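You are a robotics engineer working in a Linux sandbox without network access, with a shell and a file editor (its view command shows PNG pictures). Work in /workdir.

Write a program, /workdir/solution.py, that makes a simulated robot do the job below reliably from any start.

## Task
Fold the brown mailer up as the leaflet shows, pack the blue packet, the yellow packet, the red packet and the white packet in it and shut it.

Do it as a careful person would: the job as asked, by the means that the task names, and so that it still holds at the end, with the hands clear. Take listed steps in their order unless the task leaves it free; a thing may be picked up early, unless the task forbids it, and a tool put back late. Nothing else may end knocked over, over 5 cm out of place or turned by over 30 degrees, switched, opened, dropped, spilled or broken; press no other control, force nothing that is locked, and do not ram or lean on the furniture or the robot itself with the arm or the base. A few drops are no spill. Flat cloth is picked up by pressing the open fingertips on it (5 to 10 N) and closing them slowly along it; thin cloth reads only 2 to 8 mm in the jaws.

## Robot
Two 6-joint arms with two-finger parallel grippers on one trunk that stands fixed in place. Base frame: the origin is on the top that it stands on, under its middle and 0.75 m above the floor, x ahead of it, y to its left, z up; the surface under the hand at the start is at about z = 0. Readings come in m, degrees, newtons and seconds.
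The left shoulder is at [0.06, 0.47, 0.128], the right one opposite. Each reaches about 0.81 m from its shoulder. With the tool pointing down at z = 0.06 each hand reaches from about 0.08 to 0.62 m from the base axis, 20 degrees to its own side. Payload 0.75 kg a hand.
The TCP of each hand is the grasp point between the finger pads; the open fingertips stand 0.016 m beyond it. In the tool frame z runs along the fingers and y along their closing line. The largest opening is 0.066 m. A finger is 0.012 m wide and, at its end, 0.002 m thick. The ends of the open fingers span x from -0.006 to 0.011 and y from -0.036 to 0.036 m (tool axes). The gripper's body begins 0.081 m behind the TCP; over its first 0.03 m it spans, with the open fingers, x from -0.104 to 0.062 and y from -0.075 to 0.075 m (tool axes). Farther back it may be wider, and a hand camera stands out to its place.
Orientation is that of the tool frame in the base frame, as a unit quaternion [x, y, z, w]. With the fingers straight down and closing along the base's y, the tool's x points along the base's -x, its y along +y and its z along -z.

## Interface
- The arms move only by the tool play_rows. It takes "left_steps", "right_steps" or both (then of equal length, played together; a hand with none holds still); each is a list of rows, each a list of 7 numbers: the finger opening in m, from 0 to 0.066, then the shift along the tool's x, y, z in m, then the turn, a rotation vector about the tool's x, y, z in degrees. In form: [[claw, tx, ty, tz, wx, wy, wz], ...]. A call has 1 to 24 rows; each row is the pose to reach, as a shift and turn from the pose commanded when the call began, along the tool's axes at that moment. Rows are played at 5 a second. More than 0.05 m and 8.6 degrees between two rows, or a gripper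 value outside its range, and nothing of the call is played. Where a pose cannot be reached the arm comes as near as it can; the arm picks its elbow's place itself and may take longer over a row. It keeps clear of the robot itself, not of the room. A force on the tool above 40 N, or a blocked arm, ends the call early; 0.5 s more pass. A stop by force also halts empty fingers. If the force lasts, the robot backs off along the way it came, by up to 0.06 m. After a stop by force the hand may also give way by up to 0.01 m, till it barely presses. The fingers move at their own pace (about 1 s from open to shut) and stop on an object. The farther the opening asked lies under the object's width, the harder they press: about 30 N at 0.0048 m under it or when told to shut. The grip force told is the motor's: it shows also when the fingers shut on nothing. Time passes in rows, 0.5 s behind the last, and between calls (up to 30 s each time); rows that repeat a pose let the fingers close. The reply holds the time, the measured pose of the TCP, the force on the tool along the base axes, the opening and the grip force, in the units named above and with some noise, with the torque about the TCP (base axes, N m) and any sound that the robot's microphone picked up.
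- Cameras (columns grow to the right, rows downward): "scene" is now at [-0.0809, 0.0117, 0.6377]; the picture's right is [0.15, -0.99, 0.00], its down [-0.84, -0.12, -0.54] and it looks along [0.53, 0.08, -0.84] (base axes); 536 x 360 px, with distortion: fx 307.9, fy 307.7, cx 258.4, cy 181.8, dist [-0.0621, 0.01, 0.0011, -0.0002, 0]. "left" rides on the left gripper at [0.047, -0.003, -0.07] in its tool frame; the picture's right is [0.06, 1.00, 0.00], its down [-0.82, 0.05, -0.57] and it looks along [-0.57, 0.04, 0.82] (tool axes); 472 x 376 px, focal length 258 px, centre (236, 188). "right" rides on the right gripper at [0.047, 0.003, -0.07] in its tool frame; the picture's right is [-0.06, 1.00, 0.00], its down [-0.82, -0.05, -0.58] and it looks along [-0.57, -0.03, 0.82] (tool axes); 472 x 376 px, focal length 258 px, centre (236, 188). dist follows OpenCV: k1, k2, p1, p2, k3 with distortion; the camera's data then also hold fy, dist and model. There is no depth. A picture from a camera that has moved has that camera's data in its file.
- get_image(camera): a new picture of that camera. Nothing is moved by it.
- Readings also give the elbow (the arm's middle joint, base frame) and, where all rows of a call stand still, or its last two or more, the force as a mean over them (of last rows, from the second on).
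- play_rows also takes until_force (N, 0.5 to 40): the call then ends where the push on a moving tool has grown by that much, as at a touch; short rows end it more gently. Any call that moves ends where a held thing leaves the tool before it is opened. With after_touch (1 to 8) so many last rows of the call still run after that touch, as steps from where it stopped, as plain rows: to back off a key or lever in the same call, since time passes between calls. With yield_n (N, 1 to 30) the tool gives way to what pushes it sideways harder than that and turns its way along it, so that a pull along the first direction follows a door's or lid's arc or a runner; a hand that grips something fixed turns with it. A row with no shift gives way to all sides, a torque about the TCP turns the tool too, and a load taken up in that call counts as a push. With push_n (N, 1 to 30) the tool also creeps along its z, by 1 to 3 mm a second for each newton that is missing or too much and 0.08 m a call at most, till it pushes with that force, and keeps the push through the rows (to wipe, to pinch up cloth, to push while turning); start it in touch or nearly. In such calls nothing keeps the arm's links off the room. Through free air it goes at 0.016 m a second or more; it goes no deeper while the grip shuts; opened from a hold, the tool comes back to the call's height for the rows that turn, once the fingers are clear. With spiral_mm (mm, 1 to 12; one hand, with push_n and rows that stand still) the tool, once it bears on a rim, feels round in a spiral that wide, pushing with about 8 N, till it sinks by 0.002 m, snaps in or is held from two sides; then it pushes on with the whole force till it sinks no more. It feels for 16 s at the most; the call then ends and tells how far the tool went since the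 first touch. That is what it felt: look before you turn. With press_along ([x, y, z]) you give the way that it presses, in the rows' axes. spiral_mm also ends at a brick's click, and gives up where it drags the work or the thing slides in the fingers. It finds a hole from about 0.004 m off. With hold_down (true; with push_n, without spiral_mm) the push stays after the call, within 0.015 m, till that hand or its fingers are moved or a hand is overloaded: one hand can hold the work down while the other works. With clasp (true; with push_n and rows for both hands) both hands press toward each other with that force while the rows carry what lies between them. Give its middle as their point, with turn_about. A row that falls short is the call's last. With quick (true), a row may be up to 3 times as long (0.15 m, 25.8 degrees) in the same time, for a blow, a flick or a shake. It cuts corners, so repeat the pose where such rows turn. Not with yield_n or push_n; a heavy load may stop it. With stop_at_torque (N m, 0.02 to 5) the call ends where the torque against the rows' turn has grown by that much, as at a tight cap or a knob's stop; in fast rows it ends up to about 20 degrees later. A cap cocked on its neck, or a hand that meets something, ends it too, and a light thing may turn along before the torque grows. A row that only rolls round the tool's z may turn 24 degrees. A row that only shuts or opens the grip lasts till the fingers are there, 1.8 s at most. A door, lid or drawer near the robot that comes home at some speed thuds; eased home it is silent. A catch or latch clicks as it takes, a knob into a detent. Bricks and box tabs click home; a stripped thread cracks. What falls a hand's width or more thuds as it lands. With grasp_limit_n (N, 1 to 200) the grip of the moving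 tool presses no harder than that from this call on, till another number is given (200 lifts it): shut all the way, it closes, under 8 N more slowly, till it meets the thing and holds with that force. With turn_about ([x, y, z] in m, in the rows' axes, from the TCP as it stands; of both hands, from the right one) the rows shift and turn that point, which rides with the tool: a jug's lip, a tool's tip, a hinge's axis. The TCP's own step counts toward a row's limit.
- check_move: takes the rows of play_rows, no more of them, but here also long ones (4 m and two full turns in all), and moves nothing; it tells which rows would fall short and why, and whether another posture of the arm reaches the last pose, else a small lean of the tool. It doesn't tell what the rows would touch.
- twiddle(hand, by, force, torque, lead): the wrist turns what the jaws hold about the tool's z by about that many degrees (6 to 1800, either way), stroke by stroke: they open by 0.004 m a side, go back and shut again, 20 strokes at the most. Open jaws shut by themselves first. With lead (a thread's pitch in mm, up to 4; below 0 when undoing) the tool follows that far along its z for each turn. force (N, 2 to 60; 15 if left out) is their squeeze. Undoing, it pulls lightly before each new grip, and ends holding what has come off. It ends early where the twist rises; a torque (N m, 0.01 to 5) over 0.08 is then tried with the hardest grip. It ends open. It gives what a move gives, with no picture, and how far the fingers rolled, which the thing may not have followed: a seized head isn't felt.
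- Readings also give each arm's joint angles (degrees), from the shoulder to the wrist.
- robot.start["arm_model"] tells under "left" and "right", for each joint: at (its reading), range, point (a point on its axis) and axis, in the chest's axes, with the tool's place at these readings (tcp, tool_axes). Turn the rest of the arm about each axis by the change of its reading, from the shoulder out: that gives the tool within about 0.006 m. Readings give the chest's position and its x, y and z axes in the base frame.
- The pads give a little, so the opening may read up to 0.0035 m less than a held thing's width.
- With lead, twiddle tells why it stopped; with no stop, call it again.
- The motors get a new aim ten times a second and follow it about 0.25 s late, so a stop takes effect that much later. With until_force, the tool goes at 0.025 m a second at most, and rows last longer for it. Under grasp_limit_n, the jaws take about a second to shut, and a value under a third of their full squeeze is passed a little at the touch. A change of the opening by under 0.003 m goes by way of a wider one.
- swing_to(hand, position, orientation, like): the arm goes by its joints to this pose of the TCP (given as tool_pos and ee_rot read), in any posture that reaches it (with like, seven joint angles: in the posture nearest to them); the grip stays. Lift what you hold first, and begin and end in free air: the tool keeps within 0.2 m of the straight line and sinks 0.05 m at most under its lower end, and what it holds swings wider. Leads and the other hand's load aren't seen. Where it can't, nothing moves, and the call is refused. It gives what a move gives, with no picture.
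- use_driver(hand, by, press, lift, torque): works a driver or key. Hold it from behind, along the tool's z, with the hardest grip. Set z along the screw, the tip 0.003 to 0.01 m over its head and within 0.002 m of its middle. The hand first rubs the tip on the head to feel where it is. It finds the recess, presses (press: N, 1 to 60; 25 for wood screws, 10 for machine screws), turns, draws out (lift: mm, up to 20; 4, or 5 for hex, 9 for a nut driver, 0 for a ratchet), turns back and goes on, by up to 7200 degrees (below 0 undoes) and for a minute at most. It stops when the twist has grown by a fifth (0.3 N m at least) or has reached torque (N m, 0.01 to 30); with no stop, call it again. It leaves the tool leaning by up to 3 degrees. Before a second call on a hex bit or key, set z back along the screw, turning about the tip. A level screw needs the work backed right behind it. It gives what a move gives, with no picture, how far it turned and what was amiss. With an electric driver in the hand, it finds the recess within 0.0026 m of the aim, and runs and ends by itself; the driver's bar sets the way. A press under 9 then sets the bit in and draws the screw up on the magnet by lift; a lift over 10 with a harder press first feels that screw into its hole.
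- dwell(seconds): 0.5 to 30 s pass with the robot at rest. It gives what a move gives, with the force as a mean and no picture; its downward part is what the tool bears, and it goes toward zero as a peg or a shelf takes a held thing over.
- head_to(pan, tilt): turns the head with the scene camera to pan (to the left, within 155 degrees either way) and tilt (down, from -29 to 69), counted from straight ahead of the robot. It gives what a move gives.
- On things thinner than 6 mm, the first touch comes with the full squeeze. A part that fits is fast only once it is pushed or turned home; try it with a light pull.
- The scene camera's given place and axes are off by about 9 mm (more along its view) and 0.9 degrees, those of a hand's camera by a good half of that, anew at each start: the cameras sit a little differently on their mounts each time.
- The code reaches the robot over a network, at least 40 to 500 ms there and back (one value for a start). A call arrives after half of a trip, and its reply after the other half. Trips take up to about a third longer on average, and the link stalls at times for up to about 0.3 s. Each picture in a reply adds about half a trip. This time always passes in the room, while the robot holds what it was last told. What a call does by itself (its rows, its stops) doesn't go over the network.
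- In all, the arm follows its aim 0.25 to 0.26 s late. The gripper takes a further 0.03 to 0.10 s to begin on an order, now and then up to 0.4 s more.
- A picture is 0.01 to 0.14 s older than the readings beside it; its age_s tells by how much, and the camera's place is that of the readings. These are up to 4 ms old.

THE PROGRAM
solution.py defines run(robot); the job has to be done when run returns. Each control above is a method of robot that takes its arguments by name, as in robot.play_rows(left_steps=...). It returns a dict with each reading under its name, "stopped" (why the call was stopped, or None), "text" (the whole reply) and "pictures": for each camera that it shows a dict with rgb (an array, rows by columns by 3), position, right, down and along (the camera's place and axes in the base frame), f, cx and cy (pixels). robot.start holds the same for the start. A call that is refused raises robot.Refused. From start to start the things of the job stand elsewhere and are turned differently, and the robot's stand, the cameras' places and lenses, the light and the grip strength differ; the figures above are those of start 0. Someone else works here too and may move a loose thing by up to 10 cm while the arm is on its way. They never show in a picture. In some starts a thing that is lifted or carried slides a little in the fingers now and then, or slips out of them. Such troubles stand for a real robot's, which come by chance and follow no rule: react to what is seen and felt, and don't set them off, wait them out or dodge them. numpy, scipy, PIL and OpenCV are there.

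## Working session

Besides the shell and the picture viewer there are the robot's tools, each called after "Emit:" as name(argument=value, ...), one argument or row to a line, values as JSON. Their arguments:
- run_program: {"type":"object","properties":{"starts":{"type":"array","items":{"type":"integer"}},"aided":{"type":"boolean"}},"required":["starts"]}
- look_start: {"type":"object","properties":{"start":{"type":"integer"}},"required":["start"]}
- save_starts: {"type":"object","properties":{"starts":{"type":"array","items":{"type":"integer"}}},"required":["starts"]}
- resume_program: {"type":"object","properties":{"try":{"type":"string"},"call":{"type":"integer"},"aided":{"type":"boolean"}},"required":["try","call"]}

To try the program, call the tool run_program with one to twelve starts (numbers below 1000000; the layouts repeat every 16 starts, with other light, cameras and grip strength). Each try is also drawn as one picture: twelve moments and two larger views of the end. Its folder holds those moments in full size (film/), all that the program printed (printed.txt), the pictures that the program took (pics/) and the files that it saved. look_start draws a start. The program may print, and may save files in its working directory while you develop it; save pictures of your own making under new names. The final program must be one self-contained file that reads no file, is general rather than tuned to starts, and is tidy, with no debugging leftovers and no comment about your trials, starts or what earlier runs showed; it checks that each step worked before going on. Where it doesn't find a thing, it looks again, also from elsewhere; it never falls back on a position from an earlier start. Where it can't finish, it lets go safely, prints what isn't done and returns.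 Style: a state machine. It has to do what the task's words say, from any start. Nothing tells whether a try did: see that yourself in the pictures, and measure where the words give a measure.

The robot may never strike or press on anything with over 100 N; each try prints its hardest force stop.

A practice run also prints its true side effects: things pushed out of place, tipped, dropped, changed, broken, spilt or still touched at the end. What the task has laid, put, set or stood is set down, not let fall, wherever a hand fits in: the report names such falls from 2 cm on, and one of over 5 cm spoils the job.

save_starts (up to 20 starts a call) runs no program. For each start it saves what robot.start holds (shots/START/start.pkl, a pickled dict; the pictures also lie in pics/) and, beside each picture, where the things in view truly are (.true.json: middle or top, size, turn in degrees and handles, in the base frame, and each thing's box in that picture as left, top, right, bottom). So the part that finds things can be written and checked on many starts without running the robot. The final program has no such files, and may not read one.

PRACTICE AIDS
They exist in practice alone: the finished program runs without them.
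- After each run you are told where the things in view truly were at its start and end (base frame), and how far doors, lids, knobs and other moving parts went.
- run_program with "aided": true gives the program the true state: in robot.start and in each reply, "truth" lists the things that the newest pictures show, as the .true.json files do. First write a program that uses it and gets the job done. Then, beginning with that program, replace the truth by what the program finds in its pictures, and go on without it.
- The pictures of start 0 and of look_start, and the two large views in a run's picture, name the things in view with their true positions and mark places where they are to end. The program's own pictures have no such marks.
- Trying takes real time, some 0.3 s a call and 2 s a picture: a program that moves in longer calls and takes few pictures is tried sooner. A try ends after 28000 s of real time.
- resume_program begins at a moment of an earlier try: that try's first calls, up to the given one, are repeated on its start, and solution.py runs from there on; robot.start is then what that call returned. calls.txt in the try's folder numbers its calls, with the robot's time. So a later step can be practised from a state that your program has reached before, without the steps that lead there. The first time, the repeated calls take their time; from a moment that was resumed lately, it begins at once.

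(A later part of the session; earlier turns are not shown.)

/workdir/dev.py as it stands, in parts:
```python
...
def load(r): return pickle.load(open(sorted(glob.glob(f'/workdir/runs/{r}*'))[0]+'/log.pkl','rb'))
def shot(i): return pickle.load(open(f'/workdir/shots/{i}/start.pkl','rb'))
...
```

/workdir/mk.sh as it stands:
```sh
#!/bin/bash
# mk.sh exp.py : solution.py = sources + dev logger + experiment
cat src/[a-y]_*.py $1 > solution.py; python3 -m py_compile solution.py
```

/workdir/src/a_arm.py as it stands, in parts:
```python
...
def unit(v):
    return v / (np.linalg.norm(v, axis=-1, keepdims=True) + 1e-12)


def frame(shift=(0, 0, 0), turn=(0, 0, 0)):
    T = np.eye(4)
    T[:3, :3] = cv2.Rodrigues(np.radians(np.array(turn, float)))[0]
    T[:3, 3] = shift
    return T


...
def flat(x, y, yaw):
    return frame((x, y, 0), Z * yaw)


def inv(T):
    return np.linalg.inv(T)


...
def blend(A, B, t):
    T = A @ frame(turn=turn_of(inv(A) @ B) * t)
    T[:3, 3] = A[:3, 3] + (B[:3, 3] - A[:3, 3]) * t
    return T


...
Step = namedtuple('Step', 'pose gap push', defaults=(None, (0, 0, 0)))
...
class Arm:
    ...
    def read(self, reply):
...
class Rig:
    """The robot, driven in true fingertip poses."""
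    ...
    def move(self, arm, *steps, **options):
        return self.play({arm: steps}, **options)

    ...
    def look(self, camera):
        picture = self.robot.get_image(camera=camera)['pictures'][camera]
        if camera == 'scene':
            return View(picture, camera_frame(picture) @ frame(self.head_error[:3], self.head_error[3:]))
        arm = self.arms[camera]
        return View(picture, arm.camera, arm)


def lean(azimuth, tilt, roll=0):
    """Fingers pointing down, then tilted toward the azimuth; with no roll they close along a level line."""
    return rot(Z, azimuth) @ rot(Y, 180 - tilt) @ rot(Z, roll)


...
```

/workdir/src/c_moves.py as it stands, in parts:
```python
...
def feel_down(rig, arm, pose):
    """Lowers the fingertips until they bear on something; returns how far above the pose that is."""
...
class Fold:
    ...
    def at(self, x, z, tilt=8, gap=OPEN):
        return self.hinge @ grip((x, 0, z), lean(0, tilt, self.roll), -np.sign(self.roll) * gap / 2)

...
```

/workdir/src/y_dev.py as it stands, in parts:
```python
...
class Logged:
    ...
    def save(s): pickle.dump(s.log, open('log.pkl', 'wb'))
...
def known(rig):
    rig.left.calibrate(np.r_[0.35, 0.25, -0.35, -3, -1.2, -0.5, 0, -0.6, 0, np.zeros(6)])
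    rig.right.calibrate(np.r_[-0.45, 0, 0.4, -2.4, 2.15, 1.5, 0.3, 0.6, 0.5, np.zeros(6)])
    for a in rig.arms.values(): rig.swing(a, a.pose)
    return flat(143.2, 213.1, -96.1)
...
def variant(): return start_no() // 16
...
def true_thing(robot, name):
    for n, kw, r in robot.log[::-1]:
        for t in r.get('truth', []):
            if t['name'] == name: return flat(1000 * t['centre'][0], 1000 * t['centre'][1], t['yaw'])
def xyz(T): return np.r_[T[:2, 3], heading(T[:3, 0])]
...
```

```bash
cd /workdir && cat src/b_view.py ex/e5.py
```

```text
# ---------------------------------------------------------------- pictures

def sample(image, pixels):
    p = np.float32(pixels).reshape(len(pixels), -1, 2)
    if not len(p):
        return np.zeros(pixels.shape[:-1] + image.shape[2:])
    values = cv2.remap(np.float32(image), p[..., 0], p[..., 1], cv2.INTER_LINEAR)
    return values.reshape(pixels.shape[:-1] + image.shape[2:])


class View:
    """A picture, the frame of its camera, and which of its pixels show card and which the mat."""

    def __init__(self, picture, camera, arm=None):
        self.picture, self.camera, self.arm = picture, camera, arm
        self.q = arm.q.copy() if arm else None
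        self.rgb = np.float32(picture['rgb'])
        r, g, b = cv2.GaussianBlur(self.rgb, (0, 0), 1.0).transpose(2, 0, 1)
        self.card = np.float32((r > g) & (g > 1.1 * b) & (r > 50) & (r < 1.6 * g) & (b > 0.35 * r) & (r > 1.3 * b))
        self.mat = np.float32((g > 1.3 * r + 3) & (g > 0.85 * b))

    def project(self, points, camera=None):
        p = self.picture
        local = at(inv(self.camera if camera is None else camera), points)
        x, y = (np.clip(local[..., k] / np.maximum(local[..., 2], 1), -3, 3) for k in (0, 1))
        if 'dist' in p:
            k1, k2, p1, p2, k3 = p['dist']
            r = x * x + y * y
            x, y = x * k + 2 * p1 * x * y + p2 * (r + 2 * x * x), y * k + p1 * (r + 2 * y * y) + 2 * p2 * x * y
        return np.stack([x * p['f'] + p['cx'] - .5, y * p.get('fy', p['f']) + p['cy'] - .5], -1)

    def inside(self, pixels, margin=2):
        return np.all((pixels >= margin) & (pixels <= np.array(self.rgb.shape[1::-1]) - 1 - margin), axis=-1)

    def normals(self, points, tangents, outward):
        """Pixels of points on edges, and the edges' outward normals in the picture."""
        pixels = self.project(points)
        n = unit((self.project(points + .1 * tangents) - pixels)[:, ::-1] * [1, -1])
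        return pixels, n * np.sign(np.sum((self.project(points + .1 * outward) - pixels) * n, 1))[:, None]


# Points of a model, the pixels at which their edges were found, and those edges' normals.
Match = namedtuple('Match', 'points pixels normals')


def misfit(view, match, camera):
    return np.sum((view.project(match.points, camera) - match.pixels) * match.normals, 1)


def along_edges(corners, spacing=5.0, inset=2.5):
    """Points along a chain of corners, and the chain's direction at each."""
    points, tangents = [], []
    corners = np.array(corners, float)
    for a, b in zip(corners, corners[1:]):
        length = np.linalg.norm(b - a)
        if length > 3 * inset:
            for t in np.linspace(inset, length - inset, max(2, int(length / spacing))):
                points.append(a + unit(b - a) * t)
                tangents.append(unit(b - a))
    return np.array(points), np.array(tangents)


# ---------------------------------------------------------------- the flat blank
# Its frame: origin under the middle of the floor, x to the right wall, y to the lid.

CARD = 3.0
RIGHT_OUTLINE = (
    [(0, -118.3), (7.8, -121.5), (11, -129.3), (104, -129.3)],
    [(106, -127.7), (143, -125.7), (167.5, -113.5), (167.5, -73)],
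    [(173, -64.2), (239, -61.3), (239, -48), (242, -46), (242, -24.5), (239, -22.5), (239, 22.5),
     (242, 24.5), (242, 46), (239, 48), (239, 61.3), (173, 64.2)],
    [(167.5, 73), (167.5, 114), (143, 126.3), (110, 128.5)],
    [(104, 135.7), (114, 140), (124, 147), (132, 156), (140, 167), (152, 188), (152, 235), (98.5, 252)],
    [(93, 261), (93, 298), (87.7, 310.7), (75, 316), (0, 316)])


def blank_edges():
    chains = [[(x, y, 0) for x, y in c] for c in RIGHT_OUTLINE] + [[(-x, y, 0) for x, y in c[::-1]] for c in RIGHT_OUTLINE]
    points, tangents = (np.vstack(part) for part in zip(*map(along_edges, chains)))
    return points, tangents, np.cross(tangents, Z)


EDGE_POINTS, EDGE_TANGENTS, EDGE_OUTWARD = blank_edges()


def outline_score(view, places, band, camera=None, shifts=np.zeros((1, 2))):
    """For each place or pixel shift: how much of the outline has card within it and mat without."""
    card = cv2.GaussianBlur(view.card - view.mat, (0, 0), 2)
    inner, outer = (sample(card, view.project(np.array([at(P, (EDGE_POINTS + side * band * EDGE_OUTWARD)[::2]) for P in places]), camera)
                           + shifts[:, None]) for side in (-1, 1))
    return np.mean(np.maximum(inner, 0) * np.maximum(-outer, 0) + np.minimum(inner, 0) - np.maximum(outer, 0), 1)


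def find_blank(view):
    """Rough frame of the flat blank in a scene picture, or None."""
    cell, half = 8.0, 44
    xs, ys = np.arange(-400, 860, cell), np.arange(-600, 1000, cell)
    ground = np.stack(np.meshgrid(xs, ys, [CARD], indexing='ij'), -1)[:, :, 0]
    plan = sample(view.card - view.mat, view.project(ground))
    right = np.vstack(RIGHT_OUTLINE)
    polygon = np.vstack([right, right[::-1] * [-1, 1]])
    best = (0, None)
    for yaw in range(0, 360, 3):
        shape = np.zeros((2 * half + 1,) * 2, np.float32)
        cv2.fillPoly(shape, [np.int32((polygon @ rot(Z, yaw)[:2, :2].T / cell + half)[:, ::-1] * 16)], 1, shift=4)
        scores = cv2.matchTemplate(plan, 2 * shape - cv2.dilate(shape, np.ones((7, 7))), cv2.TM_CCORR) / shape.sum()
        i, j = np.unravel_index(scores.argmax(), scores.shape)
        if scores[i, j] > best[0]:
            best = scores[i, j], flat(xs[i + half], ys[j + half], yaw)
    return best[1] if best[0] > 0.6 else None


def match_outline(view, place, search=0):
    """Finds the flat blank's outline in a picture, up to search pixels from where it is expected."""
    local = View(view.picture, inv(place) @ view.camera)
    if search:
        shifts = np.array(list(itertools.product(np.arange(-search, search + 1, 4.0), repeat=2)))
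        rolled = [local.camera @ rot(Z, roll) for roll in (-6, -3, 0, 3, 6)]
        scores = np.array([outline_score(local, [np.eye(4)], 7, camera, shifts) for camera in rolled])
        k, j = np.unravel_index(scores.argmax(), scores.shape)
        seen = EDGE_POINTS[local.inside(local.project(EDGE_POINTS, rolled[k]) + shifts[j])]
        wanted = local.project(seen, rolled[k]) + shifts[j]
        fit = least_squares(lambda a: np.r_[(local.project(seen, rolled[k] @ frame(a[:3], a[3:])) - wanted).ravel(), a[:3]], np.zeros(6))
        local.camera = rolled[k] @ frame(fit.x[:3], fit.x[3:])
    red = cv2.GaussianBlur(view.rgb[..., 0], (0, 0), 0.7)
    for reach in (20, 12, 6, 4, 3):
        facing = np.sum((local.camera[:3, 3] - EDGE_POINTS) * EDGE_OUTWARD, 1) > 0
        points = EDGE_POINTS + np.outer(np.where(facing, CARD / 2, CARD), Z)
        pixels, normals = local.normals(points, EDGE_TANGENTS, EDGE_OUTWARD)
        n = normals[:, None]
        line = pixels[:, None] + np.arange(-reach, reach + .1, .25)[:, None] * n
        drop = (sample(red, line - n) - sample(red, line + n)) * view.inside(line)
        drop *= (sample(view.card, line - 4 * n) > .5) * (sample(view.mat, line + 5 * n) > .5)
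        found = drop.max(1) > 12
        if found.sum() < 40:
            return None
        match = Match(points[found], line[np.arange(len(line)), drop.argmax(1)][found], normals[found])
        fit = least_squares(lambda a: np.r_[misfit(view, match, local.camera @ frame(a[:3], a[3:])), a * reach * .04],
                            np.zeros(6), loss='cauchy', f_scale=reach / 6)
        local.camera = local.camera @ frame(fit.x[:3], fit.x[3:])
    good = np.abs(misfit(view, match, local.camera)) < 1.5
    return Match(*(part[good] for part in match)) if good.mean() > 0.75 else None


# ---------------------------------------------------------------- calibration

FINGER_OUTLINE = [(13, 41.5, -20), (8.4, 34, 0), (8.4, 33, 0), (-1.8, 33, 0), (-8.5, 34.2, -30)]
ARM_SPREAD = np.r_[1.5, 1, 1, 3, 3, 3, 1.5, 1.5, 1.5, 4, 4, 8, .5, .5, .5]
HEAD_SPREAD = np.r_[5, 5, 15, .8, .8, .8]


def match_fingers(views, mount):
    """Finds the open fingers' ends, which stand still through all pictures of a hand camera."""
    view = View(views[0].picture, mount)
    light = np.mean([np.log(v.rgb.max(2) + np.ptp(v.rgb, axis=2) + 10) for v in views], 0)
    points, tangents = along_edges(FINGER_OUTLINE, 1.2, 1.5)
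    points, tangents = (np.vstack([part, part * [1, -1, 1]]) for part in (points, tangents))
    middle = np.outer(np.sign(points[:, 1]), [0, 35, 0]) - 5 * Z
    pixels, normals = view.normals(points, tangents, unit(points - middle))
    shifts = np.array(list(itertools.product(np.arange(-14, 14.1, .7), np.arange(-14, 14.1, .7), np.arange(-15, 15.1, 2.5))))
    soft = cv2.GaussianBlur(light, (0, 0), 1.5)
    tried = view.project(points - shifts[:, None] @ mount[:3, :3].T)
    rise = np.clip(sample(soft, tried + 3 * normals) - sample(soft, tried - 3 * normals), -.6, .6)
    n = normals[:, None]
    line = tried[rise.sum(1).argmax()][:, None] + np.arange(-5, 5.1, .25)[:, None] * n
    sharp = cv2.GaussianBlur(np.exp(light), (0, 0), 0.8)
    rise = sample(sharp, line + n) - sample(sharp, line - n)
    return Match(points, line[np.arange(len(line)), rise.argmax(1)], normals)


class Survey:
    """Fits the arms' joint offsets, the cameras' mounts and the blank's places to all pictures of it."""

    def __init__(self, rig):
        self.rig, self.places, self.sightings, self.fingers = rig, [], [], {}

    @property
    def place(self):
        return flat(*self.places[-1])

    def new_place(self, place):
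        self.places.append(np.array([*place[:2, 3], heading(place[:3, 0])]))

    def add(self, view, search=0):
        match = match_outline(view, self.place, search)
        if match:
            self.sightings.append((view, len(self.places) - 1, match))
        return match is not None

    def count(self, arm):
        return sum(view.arm is arm for view, _, _ in self.sightings)

    def solve(self):
        rig = self.rig

        def split(a):
            return dict(zip(HANDS, (a[:15], a[15:30]))), a[30:36], a[36:].reshape(-1, 3)

        def errors(a):
            arms, head, places = split(a)
            mounts = {h: rig.arms[h].mount @ frame(v[9:12], v[12:]) for h, v in arms.items()}
            parts = [misfit(view, match, mounts[h]) for h, (view, match) in self.fingers.items()]
            for view, k, match in self.sightings:
                if view.arm:
                    h = view.arm.hand
                    camera = frame(arms[h][6:9]) @ forward(h, view.q + arms[h][:6]) @ mounts[h]
                else:
                    camera = camera_frame(view.picture) @ frame(head[:3], head[3:])
                parts.append(misfit(view, match, inv(flat(*places[k])) @ camera))
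            e = np.concatenate(parts)
            return np.r_[e / (1 + e * e / 4) ** .25 / 3, arms['left'] / ARM_SPREAD, arms['right'] / ARM_SPREAD, head / HEAD_SPREAD]

        start = np.concatenate([np.r_[arm.offsets, arm.shift, arm.mount_error] for arm in rig.arms.values()] + [rig.head_error] + self.places)
        fit = least_squares(errors, start, method='lm', max_nfev=15 * len(start))
        arms, rig.head_error, places = split(fit.x)
        self.places = list(places)
        for h, values in arms.items():
            rig.arms[h].calibrate(values)
        return 3 * np.median(np.abs(fit.fun))
def main(robot):
    rig = Rig(robot); L, R = rig.left, rig.right; S = Survey(rig)
    for a in (L, R): rig.swing(a, REST[a.hand])
    robot.head_to(pan=25, tilt=60)
    v = rig.look('scene'); S.new_place(find_blank(v)); S.add(v); S.solve()
    print(survey_arms(rig, S), S.count(L), S.count(R), S.places, angles(robot.last)); print(L.offsets, R.offsets)
    B = S.place
    press(rig, R, grip(at(B, (80, -45, 3)), lean(80, 45)), 22, 0); show(rig, 'hold', R)
    f = Fold(B @ flat(55, 259, -90), 57, -90)
    pry(rig, L, f); show(rig, 'off')
    rig.move(L, f.at(-64, 2), f.at(-57, 2), *[f.arc(a, r, t) for a, r, t in [(10, 55, 12), (20, 52, 18), (35, 46, 20), (50, 40, 20), (70, 32, 10), (90, 25, 0)]], speed=50); show(rig, 'up', L)
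    rig.move(L, Step(f.at(0, 26, 0, 0), 0), Step(None), Step(None)); show(rig, 'grasp', L); rig.look('scene')
    save_state(rig, 'flap', B=B)
    def lid(a, flap, D=190): return B @ frame((55, 66.5, 1.5), X * a) @ frame(Y * D, X * flap) @ frame(Y * 25) @ rot(X, -90) @ grip((0, 0, 0), lean(-90, 0, -90))
    for a0, a1 in ((10, 40), (50, 80), (90, 110)):
        rig.move(L, *[lid(a, max(90 - a, 0)) for a in range(a0, a1 + 1, 10)]); show(rig, f'lid{a1}', L)
    rig.look('scene')
    rig.move(L, *[lid(a, 0) for a in range(110, 59, -10)]); show(rig, 'lid60', L)
    rig.move(L, Step(None, OPEN), lid(60, 0, 250)); show(rig, 'free'); rig.look('scene')
    save_state(rig, 'free', B=B)
```

```bash
cd /workdir && cat runs/018_start13/out.txt; ls runs runs/018_start13 runs/018_start13/pics start0/pics; cat ex/e2.py; nproc; free -g
```

```text
0.36759205314999277 6 5 [array([216.3, 249.2, -66.5])] M215,248,2/-67/0
[ 0.6 -0.3  0.3 -1.3 -0.9  5.2] [-0.1  0.  -1.1  0.4  0.8 -3.8]
30 hold r e[-0.9  2.2  8.4] F[ 0.9  1.5 28.2] w0.0 M215,248,2/-67/0
34 pushed l e[ 1.6 -2.2  3.5] F[28.7 -0.1 -2.1] w66.1 M214,248,2/-66/0 l=0.6
35 pried l e[ 4.5  9.9 -2.3] F[25.1  0.7  0.2] w66.1 M211,248,2/-65/0 bw=1.3 l=6.8 tf=6.9
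36 off M211,248,2/-65/0 tf=0.7
37 up l e[-0.3 -1.8  1.5] F[12.4 -6.1 -3.3] w66.1 M211,248,2/-65/0 tf=0.7
38 grasp l e[0.2 0.2 0.2] F[-11.9   4.9  -0.2] w0.0 M211,248,2/-65/0 tf=0.7
STATE flap call 39
40 lid40 l e[-0.1 -1.9  0.4] F[ 2.7 -1.1 -6.7] w0.0 M211,248,2/-65/0 tf=0.7
41 lid80 l e[-0.2 -0.2  0.2] F[ 9.4 -8.7  3.9] w0.0 M211,248,2/-65/0 low=0.8
42 lid110 l e[-1.6 -1.4  1.1] F[ 0.8 -1.   4.4] w0.0 M211,248,2/-65/0 low=0.8
44 lid60 l e[-0.5  1.  -1.2] F[-13.8   4.4  -5.2] w0.0 M211,248,2/-65/0
45 free M211,248,2/-65/0 low=0.8
STATE free call 46
runs:
002_start0
003_start0
004_start0
005_start0
006_start0
007_start0
007_start11
007_start13
008_start0
008_start11
008_start16
008_start27
010_start0
010_start16
010_start32
010_start48
011_start0
011_start16
011_start32
012_start0
012_start16
012_start32
013_start0
013_start16
014_start16
015_start12
015_start2
015_start9
016_start12
017_start12
017_start13
018_start13

runs/018_start13:
calls.txt
film
film.png
flap.st
free.st
log.pkl
out.txt
pics
printed.txt
solution.py

runs/018_start13/pics:
000_left.json
000_left.png
000_right.json
000_right.png
000_scene.json
000_scene.png
004_scene.json
004_scene.png
006_left.json
006_left.png
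009_left.json
009_left.png
011_left.json
011_left.png
014_left.json
014_left.png
016_left.json
016_left.png
019_left.json
019_left.png
022_right.json
022_right.png
025_right.json
025_right.png
027_right.json
027_right.png
030_right.json
030_right.png
032_right.json
032_right.png
049_scene.json
049_scene.png
054_scene.json
054_scene.png
058_scene.json
058_scene.png

start0/pics:
000_left.json
000_left.png
000_right.json
000_right.png
000_scene.json
000_scene.png
def main(robot):
    rig = Rig(robot); B = known(rig); L, R = rig.left, rig.right; k = variant()
    H = lean(70, 40)
    rig.move(R, grip((300, -300, 200), lean(35, 20)), Step(grip(at(B, (85, 205, 80)), H), 0), speed=200)
    rig.move(R, Step(grip(at(B, (85, 205, 5)), H), 0), Step(None, 0, (0, 0, -18))); show(rig, 'hold', R)
    u = B[:3, 0]; edge = -151.5
    for tilt, roll, gap in [(1, -90, 30), (8, -90, 66), (15, -90, 66), (30, -90, 66), (45, -90, 66), (25, -90, 0), (15, 0, 0), (15, 180, 0)] * (k == 0):
        G = lean(-96.1, tilt, roll)
        P = lambda x, z: grip(at(B, (x, 211, z)), G, gap / 2)
        if gap == 30: continue
        tip = lambda: at(inv(B), at(L.pose, (3, gap / 2, 0)))
        rig.move(L, Step(P(edge - 12, 40), gap), P(edge - 12, 5), P(edge - 12, -1.5)); z0 = tip()[2]
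        print(f'\ntilt {tilt} roll {roll} gap {gap} z0 {z0:.1f}', end='')
        for pre in (6, 10, 14):
            for h in (-1.5, 0.5):
                e = edge - (0 if gap else 5 if roll != -90 else 2)
                rig.move(L, P(e - 6, 6), P(e - 6, z0 + h), P(e - 2, z0 + h), Step(P(e, z0 + h), None, pre * u), speed=40)
                c = tip()
                rig.move(L, Step(P(e + 1, z0 + 10), None, pre * (u - .17 * Z)), speed=40)
                d = tip(); a1 = ang(robot, 'left lid wing')
                print(f' |{pre}: {c[0]-e:.1f},{c[2]-z0:.1f} ' + (f'OK{55*sin(a1)-(d[2]-z0):.1f}' if a1 > 4 else 'x'), end='')
                rig.move(L, P(e - 6, 14))
    if k == 0: return
    G = lean(-96.1, 8, -90); pre = 14
    P = lambda x, z: grip(at(B, (x, 211, z)), G, 33)
    A = lambda a, r=54.5: P(-96.8 - r * cos(a) - 1.5 * sin(a), 1.5 + r * sin(a) - 1.5 * cos(a))
    rig.move(L, P(-157, 60), P(-157, 10), P(-157, -1.5))
    rig.move(L, Step(P(-152, -1.5), None, pre * u), speed=20); show(rig, 'push', L)
    for a in (10, 20, 30, 40, 50):
        rig.move(L, Step(A(a), None, pre * (u * cos(a) - Z * sin(a))), speed=30); show(rig, f'a{a}', L)
    rig.look('left')
    rig.move(L, A(50, 65)); show(rig, 'off')
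    rig.move(L, P(-165, 40), P(-165, 3), P(-140, 3)); show(rig, 'under', L)
    for a in (70, 90, 120, 150, 170):
        rig.move(L, *[A(b, 40) for b in range(30, a + 1, 10)]); o = [ang(robot, 'left lid wing')]; F = L.force
        rig.move(L, *[A(b, 40) for b in range(a, 29, -10)]); o += [ang(robot, 'left lid wing')]
        robot.dwell(seconds=8); print(a, F, o, ang(robot, 'left lid wing'))
    robot.dwell(seconds=30); show(rig, 'dwell')
    rig.look('left')
2
               total        used        free      shared  buff/cache   available
Mem:               3           0           3           0           0           3
Swap:              0           0           0
```

View /workdir/start0/pics/000_scene.png

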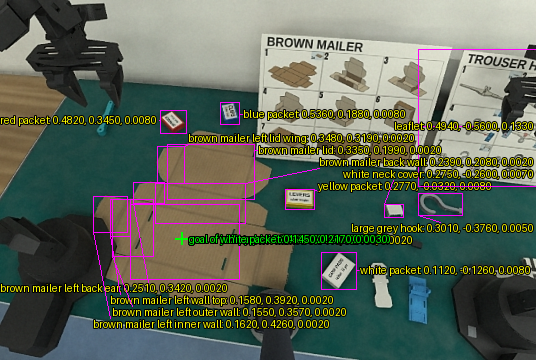

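```bash
cd /workdir && ls runs/018_start13/film && python3 -c "
from PIL import Image
import glob
for f in sorted(glob.glob('runs/018_start13/film/*'))[:20]: print(f, Image.open(f).size)
print(Image.open('runs/018_start13/film.png').size)"; cat mont.py dev.py
```

```text
00_0s.png
01_10s.png
02_19s.png
03_34s.png
04_42s.png
05_55s.png
06_60s.png
07_73s.png
08_74s.png
09_81s.png
10_88s.png
11_89s.png
runs/018_start13/film/00_0s.png (640, 400)
runs/018_start13/film/01_10s.png (640, 400)
runs/018_start13/film/02_19s.png (640, 400)
runs/018_start13/film/03_34s.png (640, 400)
runs/018_start13/film/04_42s.png (640, 400)
runs/018_start13/film/05_55s.png (640, 400)
runs/018_start13/film/06_60s.png (640, 400)
runs/018_start13/film/07_73s.png (640, 400)
runs/018_start13/film/08_74s.png (640, 400)
runs/018_start13/film/09_81s.png (640, 400)
runs/018_start13/film/10_88s.png (640, 400)
runs/018_start13/film/11_89s.png (640, 400)
(1280, 1000)
import sys, numpy as np
from PIL import Image, ImageDraw
# mont.py out cols scale files...
out, cols, sc = sys.argv[1], int(sys.argv[2]), float(sys.argv[3])
ims = [Image.open(f).convert('RGB') for f in sys.argv[4:]]
ims = [i.resize((int(i.width*sc), int(i.height*sc)), Image.LANCZOS) for i in ims]
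W = max(i.width for i in ims); H = max(i.height for i in ims)
o = Image.new('RGB', (W*cols, H*((len(ims)+cols-1)//cols)))
for k, i in enumerate(ims):
    ImageDraw.Draw(i).text((2, 2), '/'.join(sys.argv[4+k].split('/')[1:]), fill=(255, 255, 0))
    o.paste(i, (k % cols*W, k//cols*H))
o.save(out)
import glob,pickle
exec(''.join(open(f).read() for f in sorted(glob.glob('/workdir/src/[a-x]_*.py'))))
np.set_printoptions(suppress=True,precision=1,linewidth=200)
def load(r): return pickle.load(open(sorted(glob.glob(f'/workdir/runs/{r}*'))[0]+'/log.pkl','rb'))
def shot(i): return pickle.load(open(f'/workdir/shots/{i}/start.pkl','rb'))
class Fake:
    def __init__(s,start): s.start=start
```

View /workdir/runs/018_start13/film.png

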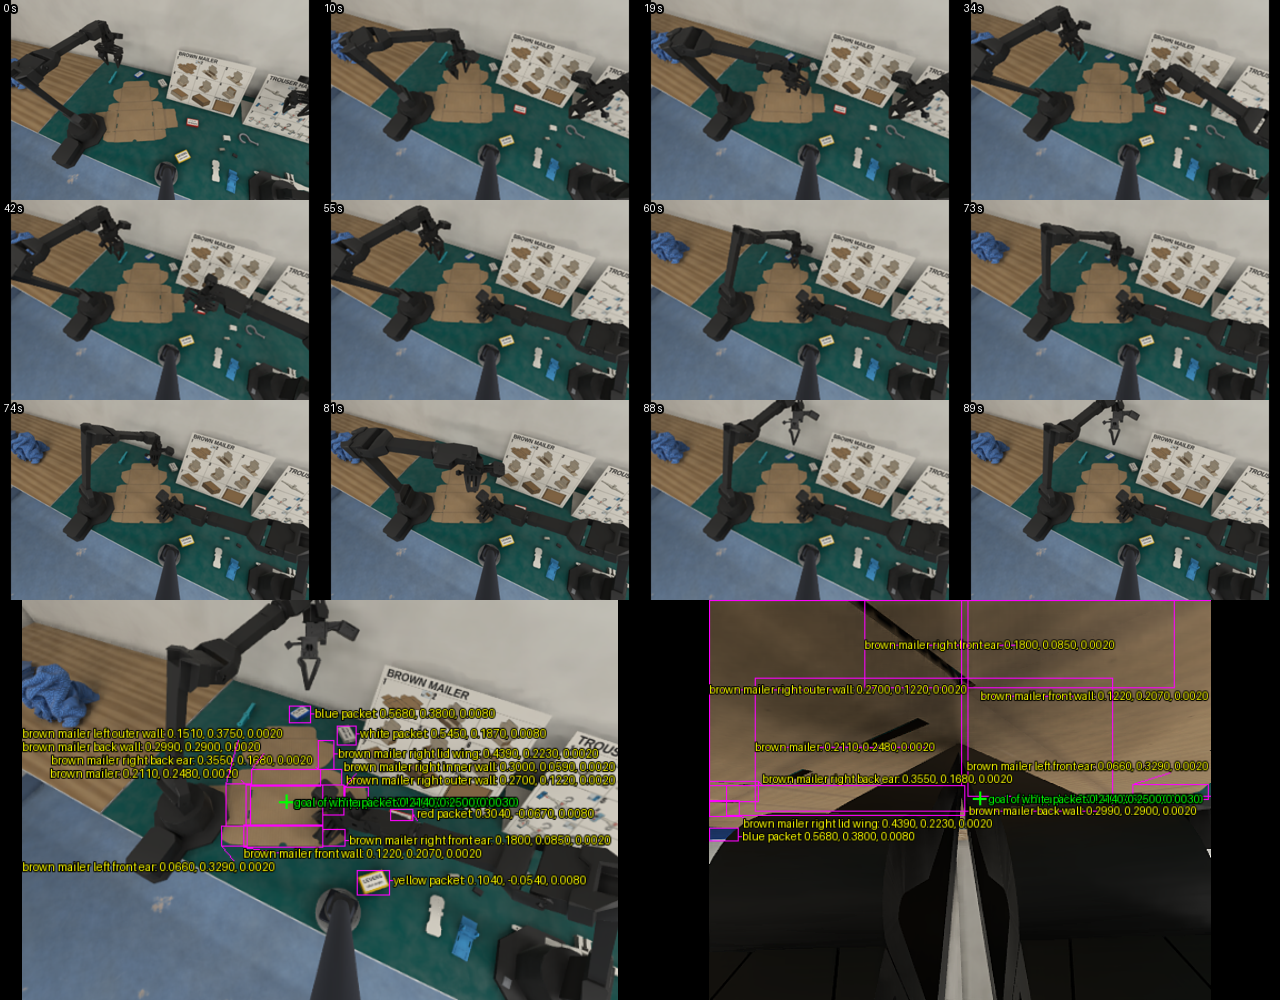

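```bash
cd /workdir && python3 -c "
from PIL import Image
d='runs/018_start13/film/'
c=[('11_89s.png',(250,0,370,120)),('09_81s.png',(260,80,380,200)),('06_60s.png',(280,50,400,170)),('06_60s.png',(300,160,420,280)),('00_0s.png',(160,30,280,150)),('01_10s.png',(520,120,640,240))]
o=Image.new('RGB',(1080,720))
for k,(f,b) in enumerate(c): o.paste(Image.open(d+f).crop(b).resize((360,360),Image.LANCZOS).point(lambda v:int(255*(v/255)**.55)),(k%3*360,k//3*360))
o.save('v/m.png')"; python3 -c "import mujoco,os;print(os.listdir(os.path.dirname(mujoco.__file__)))"
```

```text
['_callbacks.cpython-313-x86_64-linux-gnu.so', '_render.cpython-313-x86_64-linux-gnu.so', 'libmujoco.so.3.10.0', '_structs.cpython-313-x86_64-linux-gnu.so', 'usd', 'vfs_test.py', 'specs_test.py', '_rollout.cpython-313-x86_64-linux-gnu.so', 'rollout.py', 'viewer_test.py', 'egl', '_functions.cpython-313-x86_64-linux-gnu.so', 'glfw', '__init__.py', 'rendering', '_specs.cpython-313-x86_64-linux-gnu.so', '_enums.cpython-313-x86_64-linux-gnu.so', 'render_test.py', 'experimental', 'plugin', '_constants.cpython-313-x86_64-linux-gnu.so', 'sysid', '_errors.cpython-313-x86_64-linux-gnu.so', 'minimize.py', 'msh2obj_test.py', 'renderer.py', 'memory_leak_test.py', 'renderer_test.py', 'introspect', 'cgl', 'gl_context.py', 'minimize_test.py', 'viewer.py', 'msh2obj.py', 'bindings_test.py', '__pycache__', 'rollout_test.py', 'osmesa', 'testdata', '_simulate.cpython-313-x86_64-linux-gnu.so', 'include']
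```

View /workdir/v/m.png

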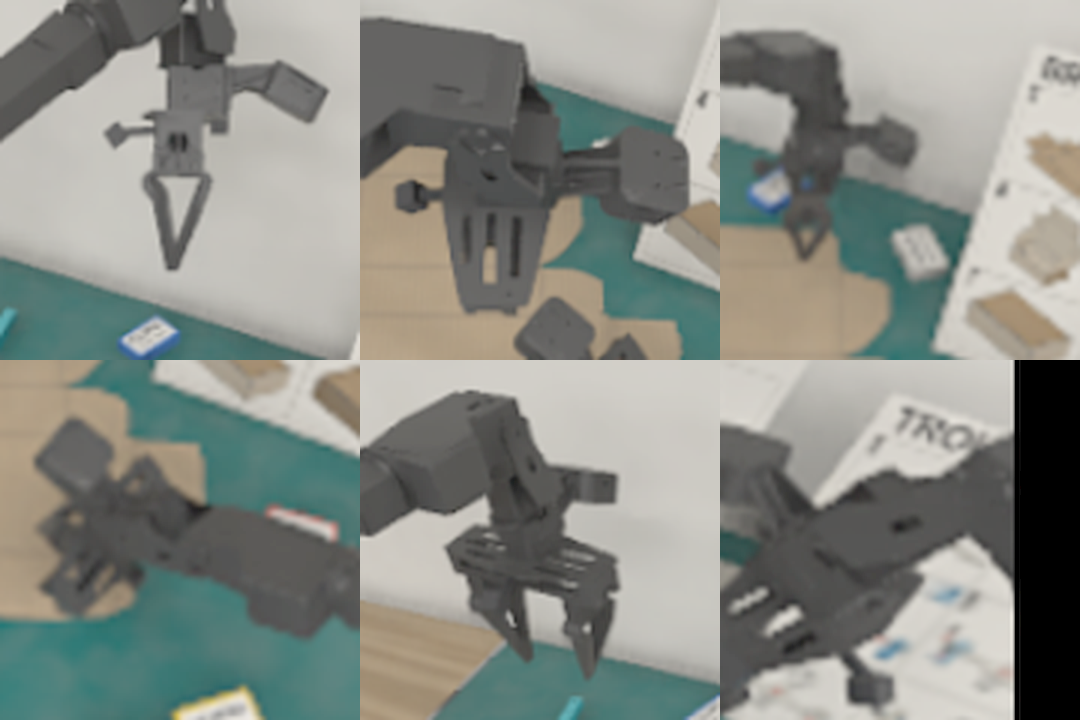

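```bash
cd /workdir && cat an9.py && python3 an9.py && python3 - <<'E'
import json,glob
for i in range(16):
    d={}
    for f in glob.glob(f'/workdir/shots/{i}/pics/*.true.json'):
        j=json.load(open(f)); j=j if isinstance(j,list) else j.get('things',j)
        for t in j:
            if 'leaflet' in t['name'] or t['name']=='brown mailer': d[t['name']+str(t.get('centre'))]=(t['name'],[round(1000*c) for c in t['centre']],t.get('yaw'),[round(1000*c) for c in t.get('size',[])] if 'leaf' in t['name'] else '')
    print(i,*sorted(d.values()))
E
```

```text
exec(open('dev.py').read())
import json
S=0.3; ims=[]
def px(p): return np.int32(np.stack([(800-p[...,1])*S,(700-p[...,0])*S],-1))
right=np.vstack(RIGHT_OUTLINE); poly=np.vstack([right,right[::-1]*[-1,1]]); poly=np.c_[poly,np.zeros(len(poly))]
for i in range(16):
    d=shot(i); p=d['pictures']['scene']; v=View(p,camera_frame(p))
    yy,xx=np.meshgrid(800-np.arange(360)/S,700-np.arange(260)/S); im=np.uint8(sample(v.rgb,v.project(np.stack([xx,yy,0*xx],-1)))).copy()
    T={}
    for f in glob.glob(f'shots/{i}/pics/*.true.json'):
        for t in json.load(open(f))['things']:
            if 'size' in t and 'centre' in t: T[t['name']+str(t['centre'])]=t
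    for t in T.values():
        F=flat(t['centre'][0]*1000,t['centre'][1]*1000,t['yaw']); a,b=np.array(t['size'][:2])*500
        cv2.polylines(im,[px(at(F,poly if t['name']=='brown mailer' else [(a,b,0),(-a,b,0),(-a,-b,0),(a,-b,0)]))],True,(255,0,255))
    cv2.polylines(im,[px(at(flat(175,150,-52),poly))],True,(255,255,0))
    cv2.polylines(im,[px(at(flat(235,70,-90),poly[poly[:,1]<70]))],True,(0,255,255))
    cv2.putText(im,str(i),(5,20),0,.6,(255,255,0)); ims.append(im)
cv2.imwrite('v/m.png',np.vstack([np.hstack(ims[k:k+4]) for k in range(0,16,4)])[...,::-1])
0 ('brown mailer', [141, 218, 2], -96.0, '') ('leaflet', [494, -560, 133], -90.0, [420, 193, 265])
1 ('brown mailer', [90, 264, 2], -62.0, '') ('leaflet', [494, -560, 133], -90.0, [420, 193, 265])
2 ('brown mailer', [96, 290, 2], -88.0, '') ('leaflet', [494, -560, 133], -90.0, [420, 193, 265])
3 ('brown mailer', [180, 286, 2], -74.0, '') ('leaflet', [494, -560, 133], -90.0, [420, 193, 265])
4 ('brown mailer', [233, 370, 2], -91.0, '') ('leaflet', [494, -510, 133], -90.0, [420, 193, 265])
5 ('brown mailer', [136, 254, 2], -104.0, '') ('leaflet', [541, -101, 133], -92.0, [420, 193, 265])
6 ('brown mailer', [96, 266, 2], -92.0, '') ('leaflet', [494, -560, 133], -90.0, [420, 193, 265])
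7 ('brown mailer', [171, 279, 2], -70.0, '') ('leaflet', [494, -560, 133], -90.0, [420, 193, 265])
8 ('brown mailer', [185, 199, 2], 97.0, '') ('leaflet', [494, -560, 133], -90.0, [420, 193, 265])
9 ('brown mailer', [66, 284, 2], -93.0, '') ('leaflet', [494, -560, 133], -90.0, [420, 193, 265])
10 ('brown mailer', [70, 288, 2], -78.0, '') ('leaflet', [538, -119, 133], -90.0, [420, 193, 265])
11 ('brown mailer', [165, 229, 2], -85.0, '') ('leaflet', [494, -560, 133], -90.0, [420, 193, 265])
12 ('brown mailer', [95, 289, 2], -89.0, '') ('leaflet', [533, -94, 133], -87.0, [420, 193, 265])
13 ('brown mailer', [215, 248, 2], -67.0, '') ('leaflet', [494, -560, 133], -90.0, [420, 193, 265])
14 ('brown mailer', [135, 217, 2], -68.0, '') ('leaflet', [525, -62, 133], -84.0, [420, 193, 265])
15 ('brown mailer', [113, 271, 2], -114.0, '') ('leaflet', [494, -510, 133], -90.0, [420, 193, 265])
```

View /workdir/v/m.png

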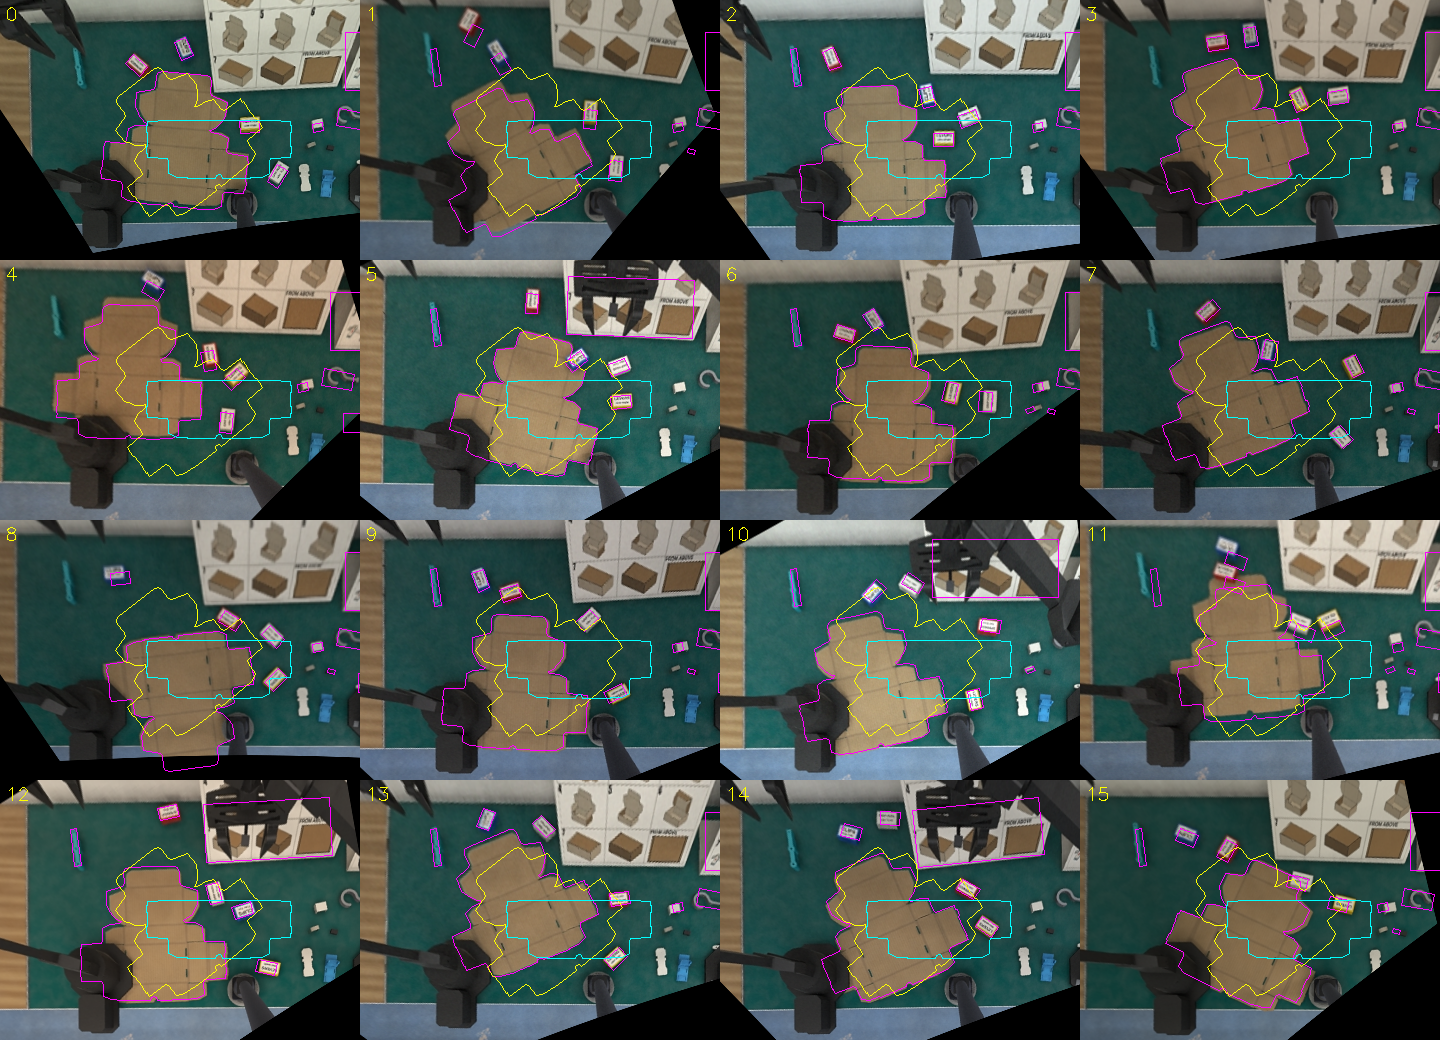

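```bash
cd /workdir
python3 -c "
exec(open('dev.py').read())
m=shot(0)['arm_model']
for h in m:
    print(h,[ (j['range']) for j in m[h]['joints']] if 'joints' in m[h] else m[h])"
cat > ex/e6.py <<'E'
def main(robot):
    rig = Rig(robot); B = known(rig); L, R = rig.left, rig.right; k = variant()
    tilt, force, pinch = [(25, 8, 46), (35, 8, 46), (30, 8, 40), (15, 8, 46)][k]
    def P(B, u=101.4, z=3): return B @ frame((u, 0, z)) @ lean(0, tilt) @ frame(-X * 8.4)
    rig.move(L, P(B, 93, 80), P(B, 93, 10))
    print('feel', feel_down(rig, L, P(B, 93)))
    def say(tag, W):
        T = true_thing(robot, 'brown mailer'); print(tag, 'want', xyz(W), 'is', xyz(T), 'tip', at(inv(T), at(L.pose, X * 8.4)), L.force, round(L.width, 1))
    say('down', B)
    for du in (8, 16, 24, 32):
        rig.move(L, Step(P(B, 93 + du), None, force * (.6 * B[:3, 0] - Z)), speed=30); say('seek', B)
    rig.look('left')
    B = B @ flat(24, 0, 0)
    rig.move(L, Step(None, pinch, -Z * force), Step(None, pinch, -Z * force)); say('pinch', B)
    for x, y, yaw in [(0, 70, 0), (0, 0, 25), (40, 0, 0), (-40, -60, 0), (0, 0, -15)]:
        B2 = flat(*(xyz(B) + (x, y, yaw)))
        d = unit(P(B2)[:3, 3] - P(B)[:3, 3])
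        rig.move(L, *[Step(P(blend(B, B2, t)), None, force * (.6 * d - Z)) for t in np.linspace(0, 1, 5)], speed=60, twist=3); B = B2; say('move', B)
E
./mk.sh ex/e6.py
```

```text
left {'at': [23.43, -19.21, 0.0, 101.06, 0.09, 98.95, 23.32], 'range': [[-175.0, 175.0], [-104.0, 70.0], [0.0, 0.0], [2.0, 178.0], [-175.0, 175.0], [-105.0, 126.0], [-175.0, 175.0]], 'point': [[0.06, 0.47, -0.048], [0.06, 0.47, 0.0], [0.06, 0.47, 0.0], [0.021, 0.4869, 0.3029], [0.2027, 0.4082, 0.3313], [0.2935, 0.3688, 0.3455], [0.2921, 0.3692, 0.2407]], 'axis': [[0.0, 0.0, -1.0], [0.3977, 0.9175, 0.0], [0.0, 0.0, 0.0], [0.3977, 0.9175, 0.0], [-0.9082, 0.3936, -0.1419], [0.3979, 0.9174, -0.0016], [0.0134, -0.004, 0.9999]], 'slides': [False, False, False, False, False, False, False], 'tcp': [0.2909, 0.3696, 0.1458], 'tool_axes': [[-0.9999, 0.0015, 0.0126], [0.0015, 1.0, 0.004], [-0.0126, 0.004, -0.9999]]}
right {'at': [0.12, -3.76, 0.0, 99.16, 0.12, 85.45, -0.16], 'range': [[-175.0, 175.0], [-104.0, 70.0], [0.0, 0.0], [2.0, 178.0], [-175.0, 175.0], [-105.0, 126.0], [-175.0, 175.0]], 'point': [[0.06, -0.47, -0.048], [0.06, -0.47, 0.0], [0.06, -0.47, 0.0], [0.0997, -0.4699, 0.3033], [0.2989, -0.4695, 0.2845], [0.3984, -0.4693, 0.2751], [0.3969, -0.469, 0.1704]], 'axis': [[0.0, 0.0, 1.0], [-0.0022, 1.0, 0.0], [0.0, 0.0, 0.0], [-0.0022, 1.0, 0.0], [0.9956, 0.0022, -0.094], [-0.002, 1.0, 0.0022], [-0.0147, 0.0021, -0.9999]], 'slides': [False, False, False, False, False, False, False], 'tcp': [0.3955, -0.4688, 0.0754], 'tool_axes': [[-0.9999, -0.004, 0.0139], [-0.004, 1.0, 0.0022], [-0.0139, 0.0021, -0.9999]]}
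```

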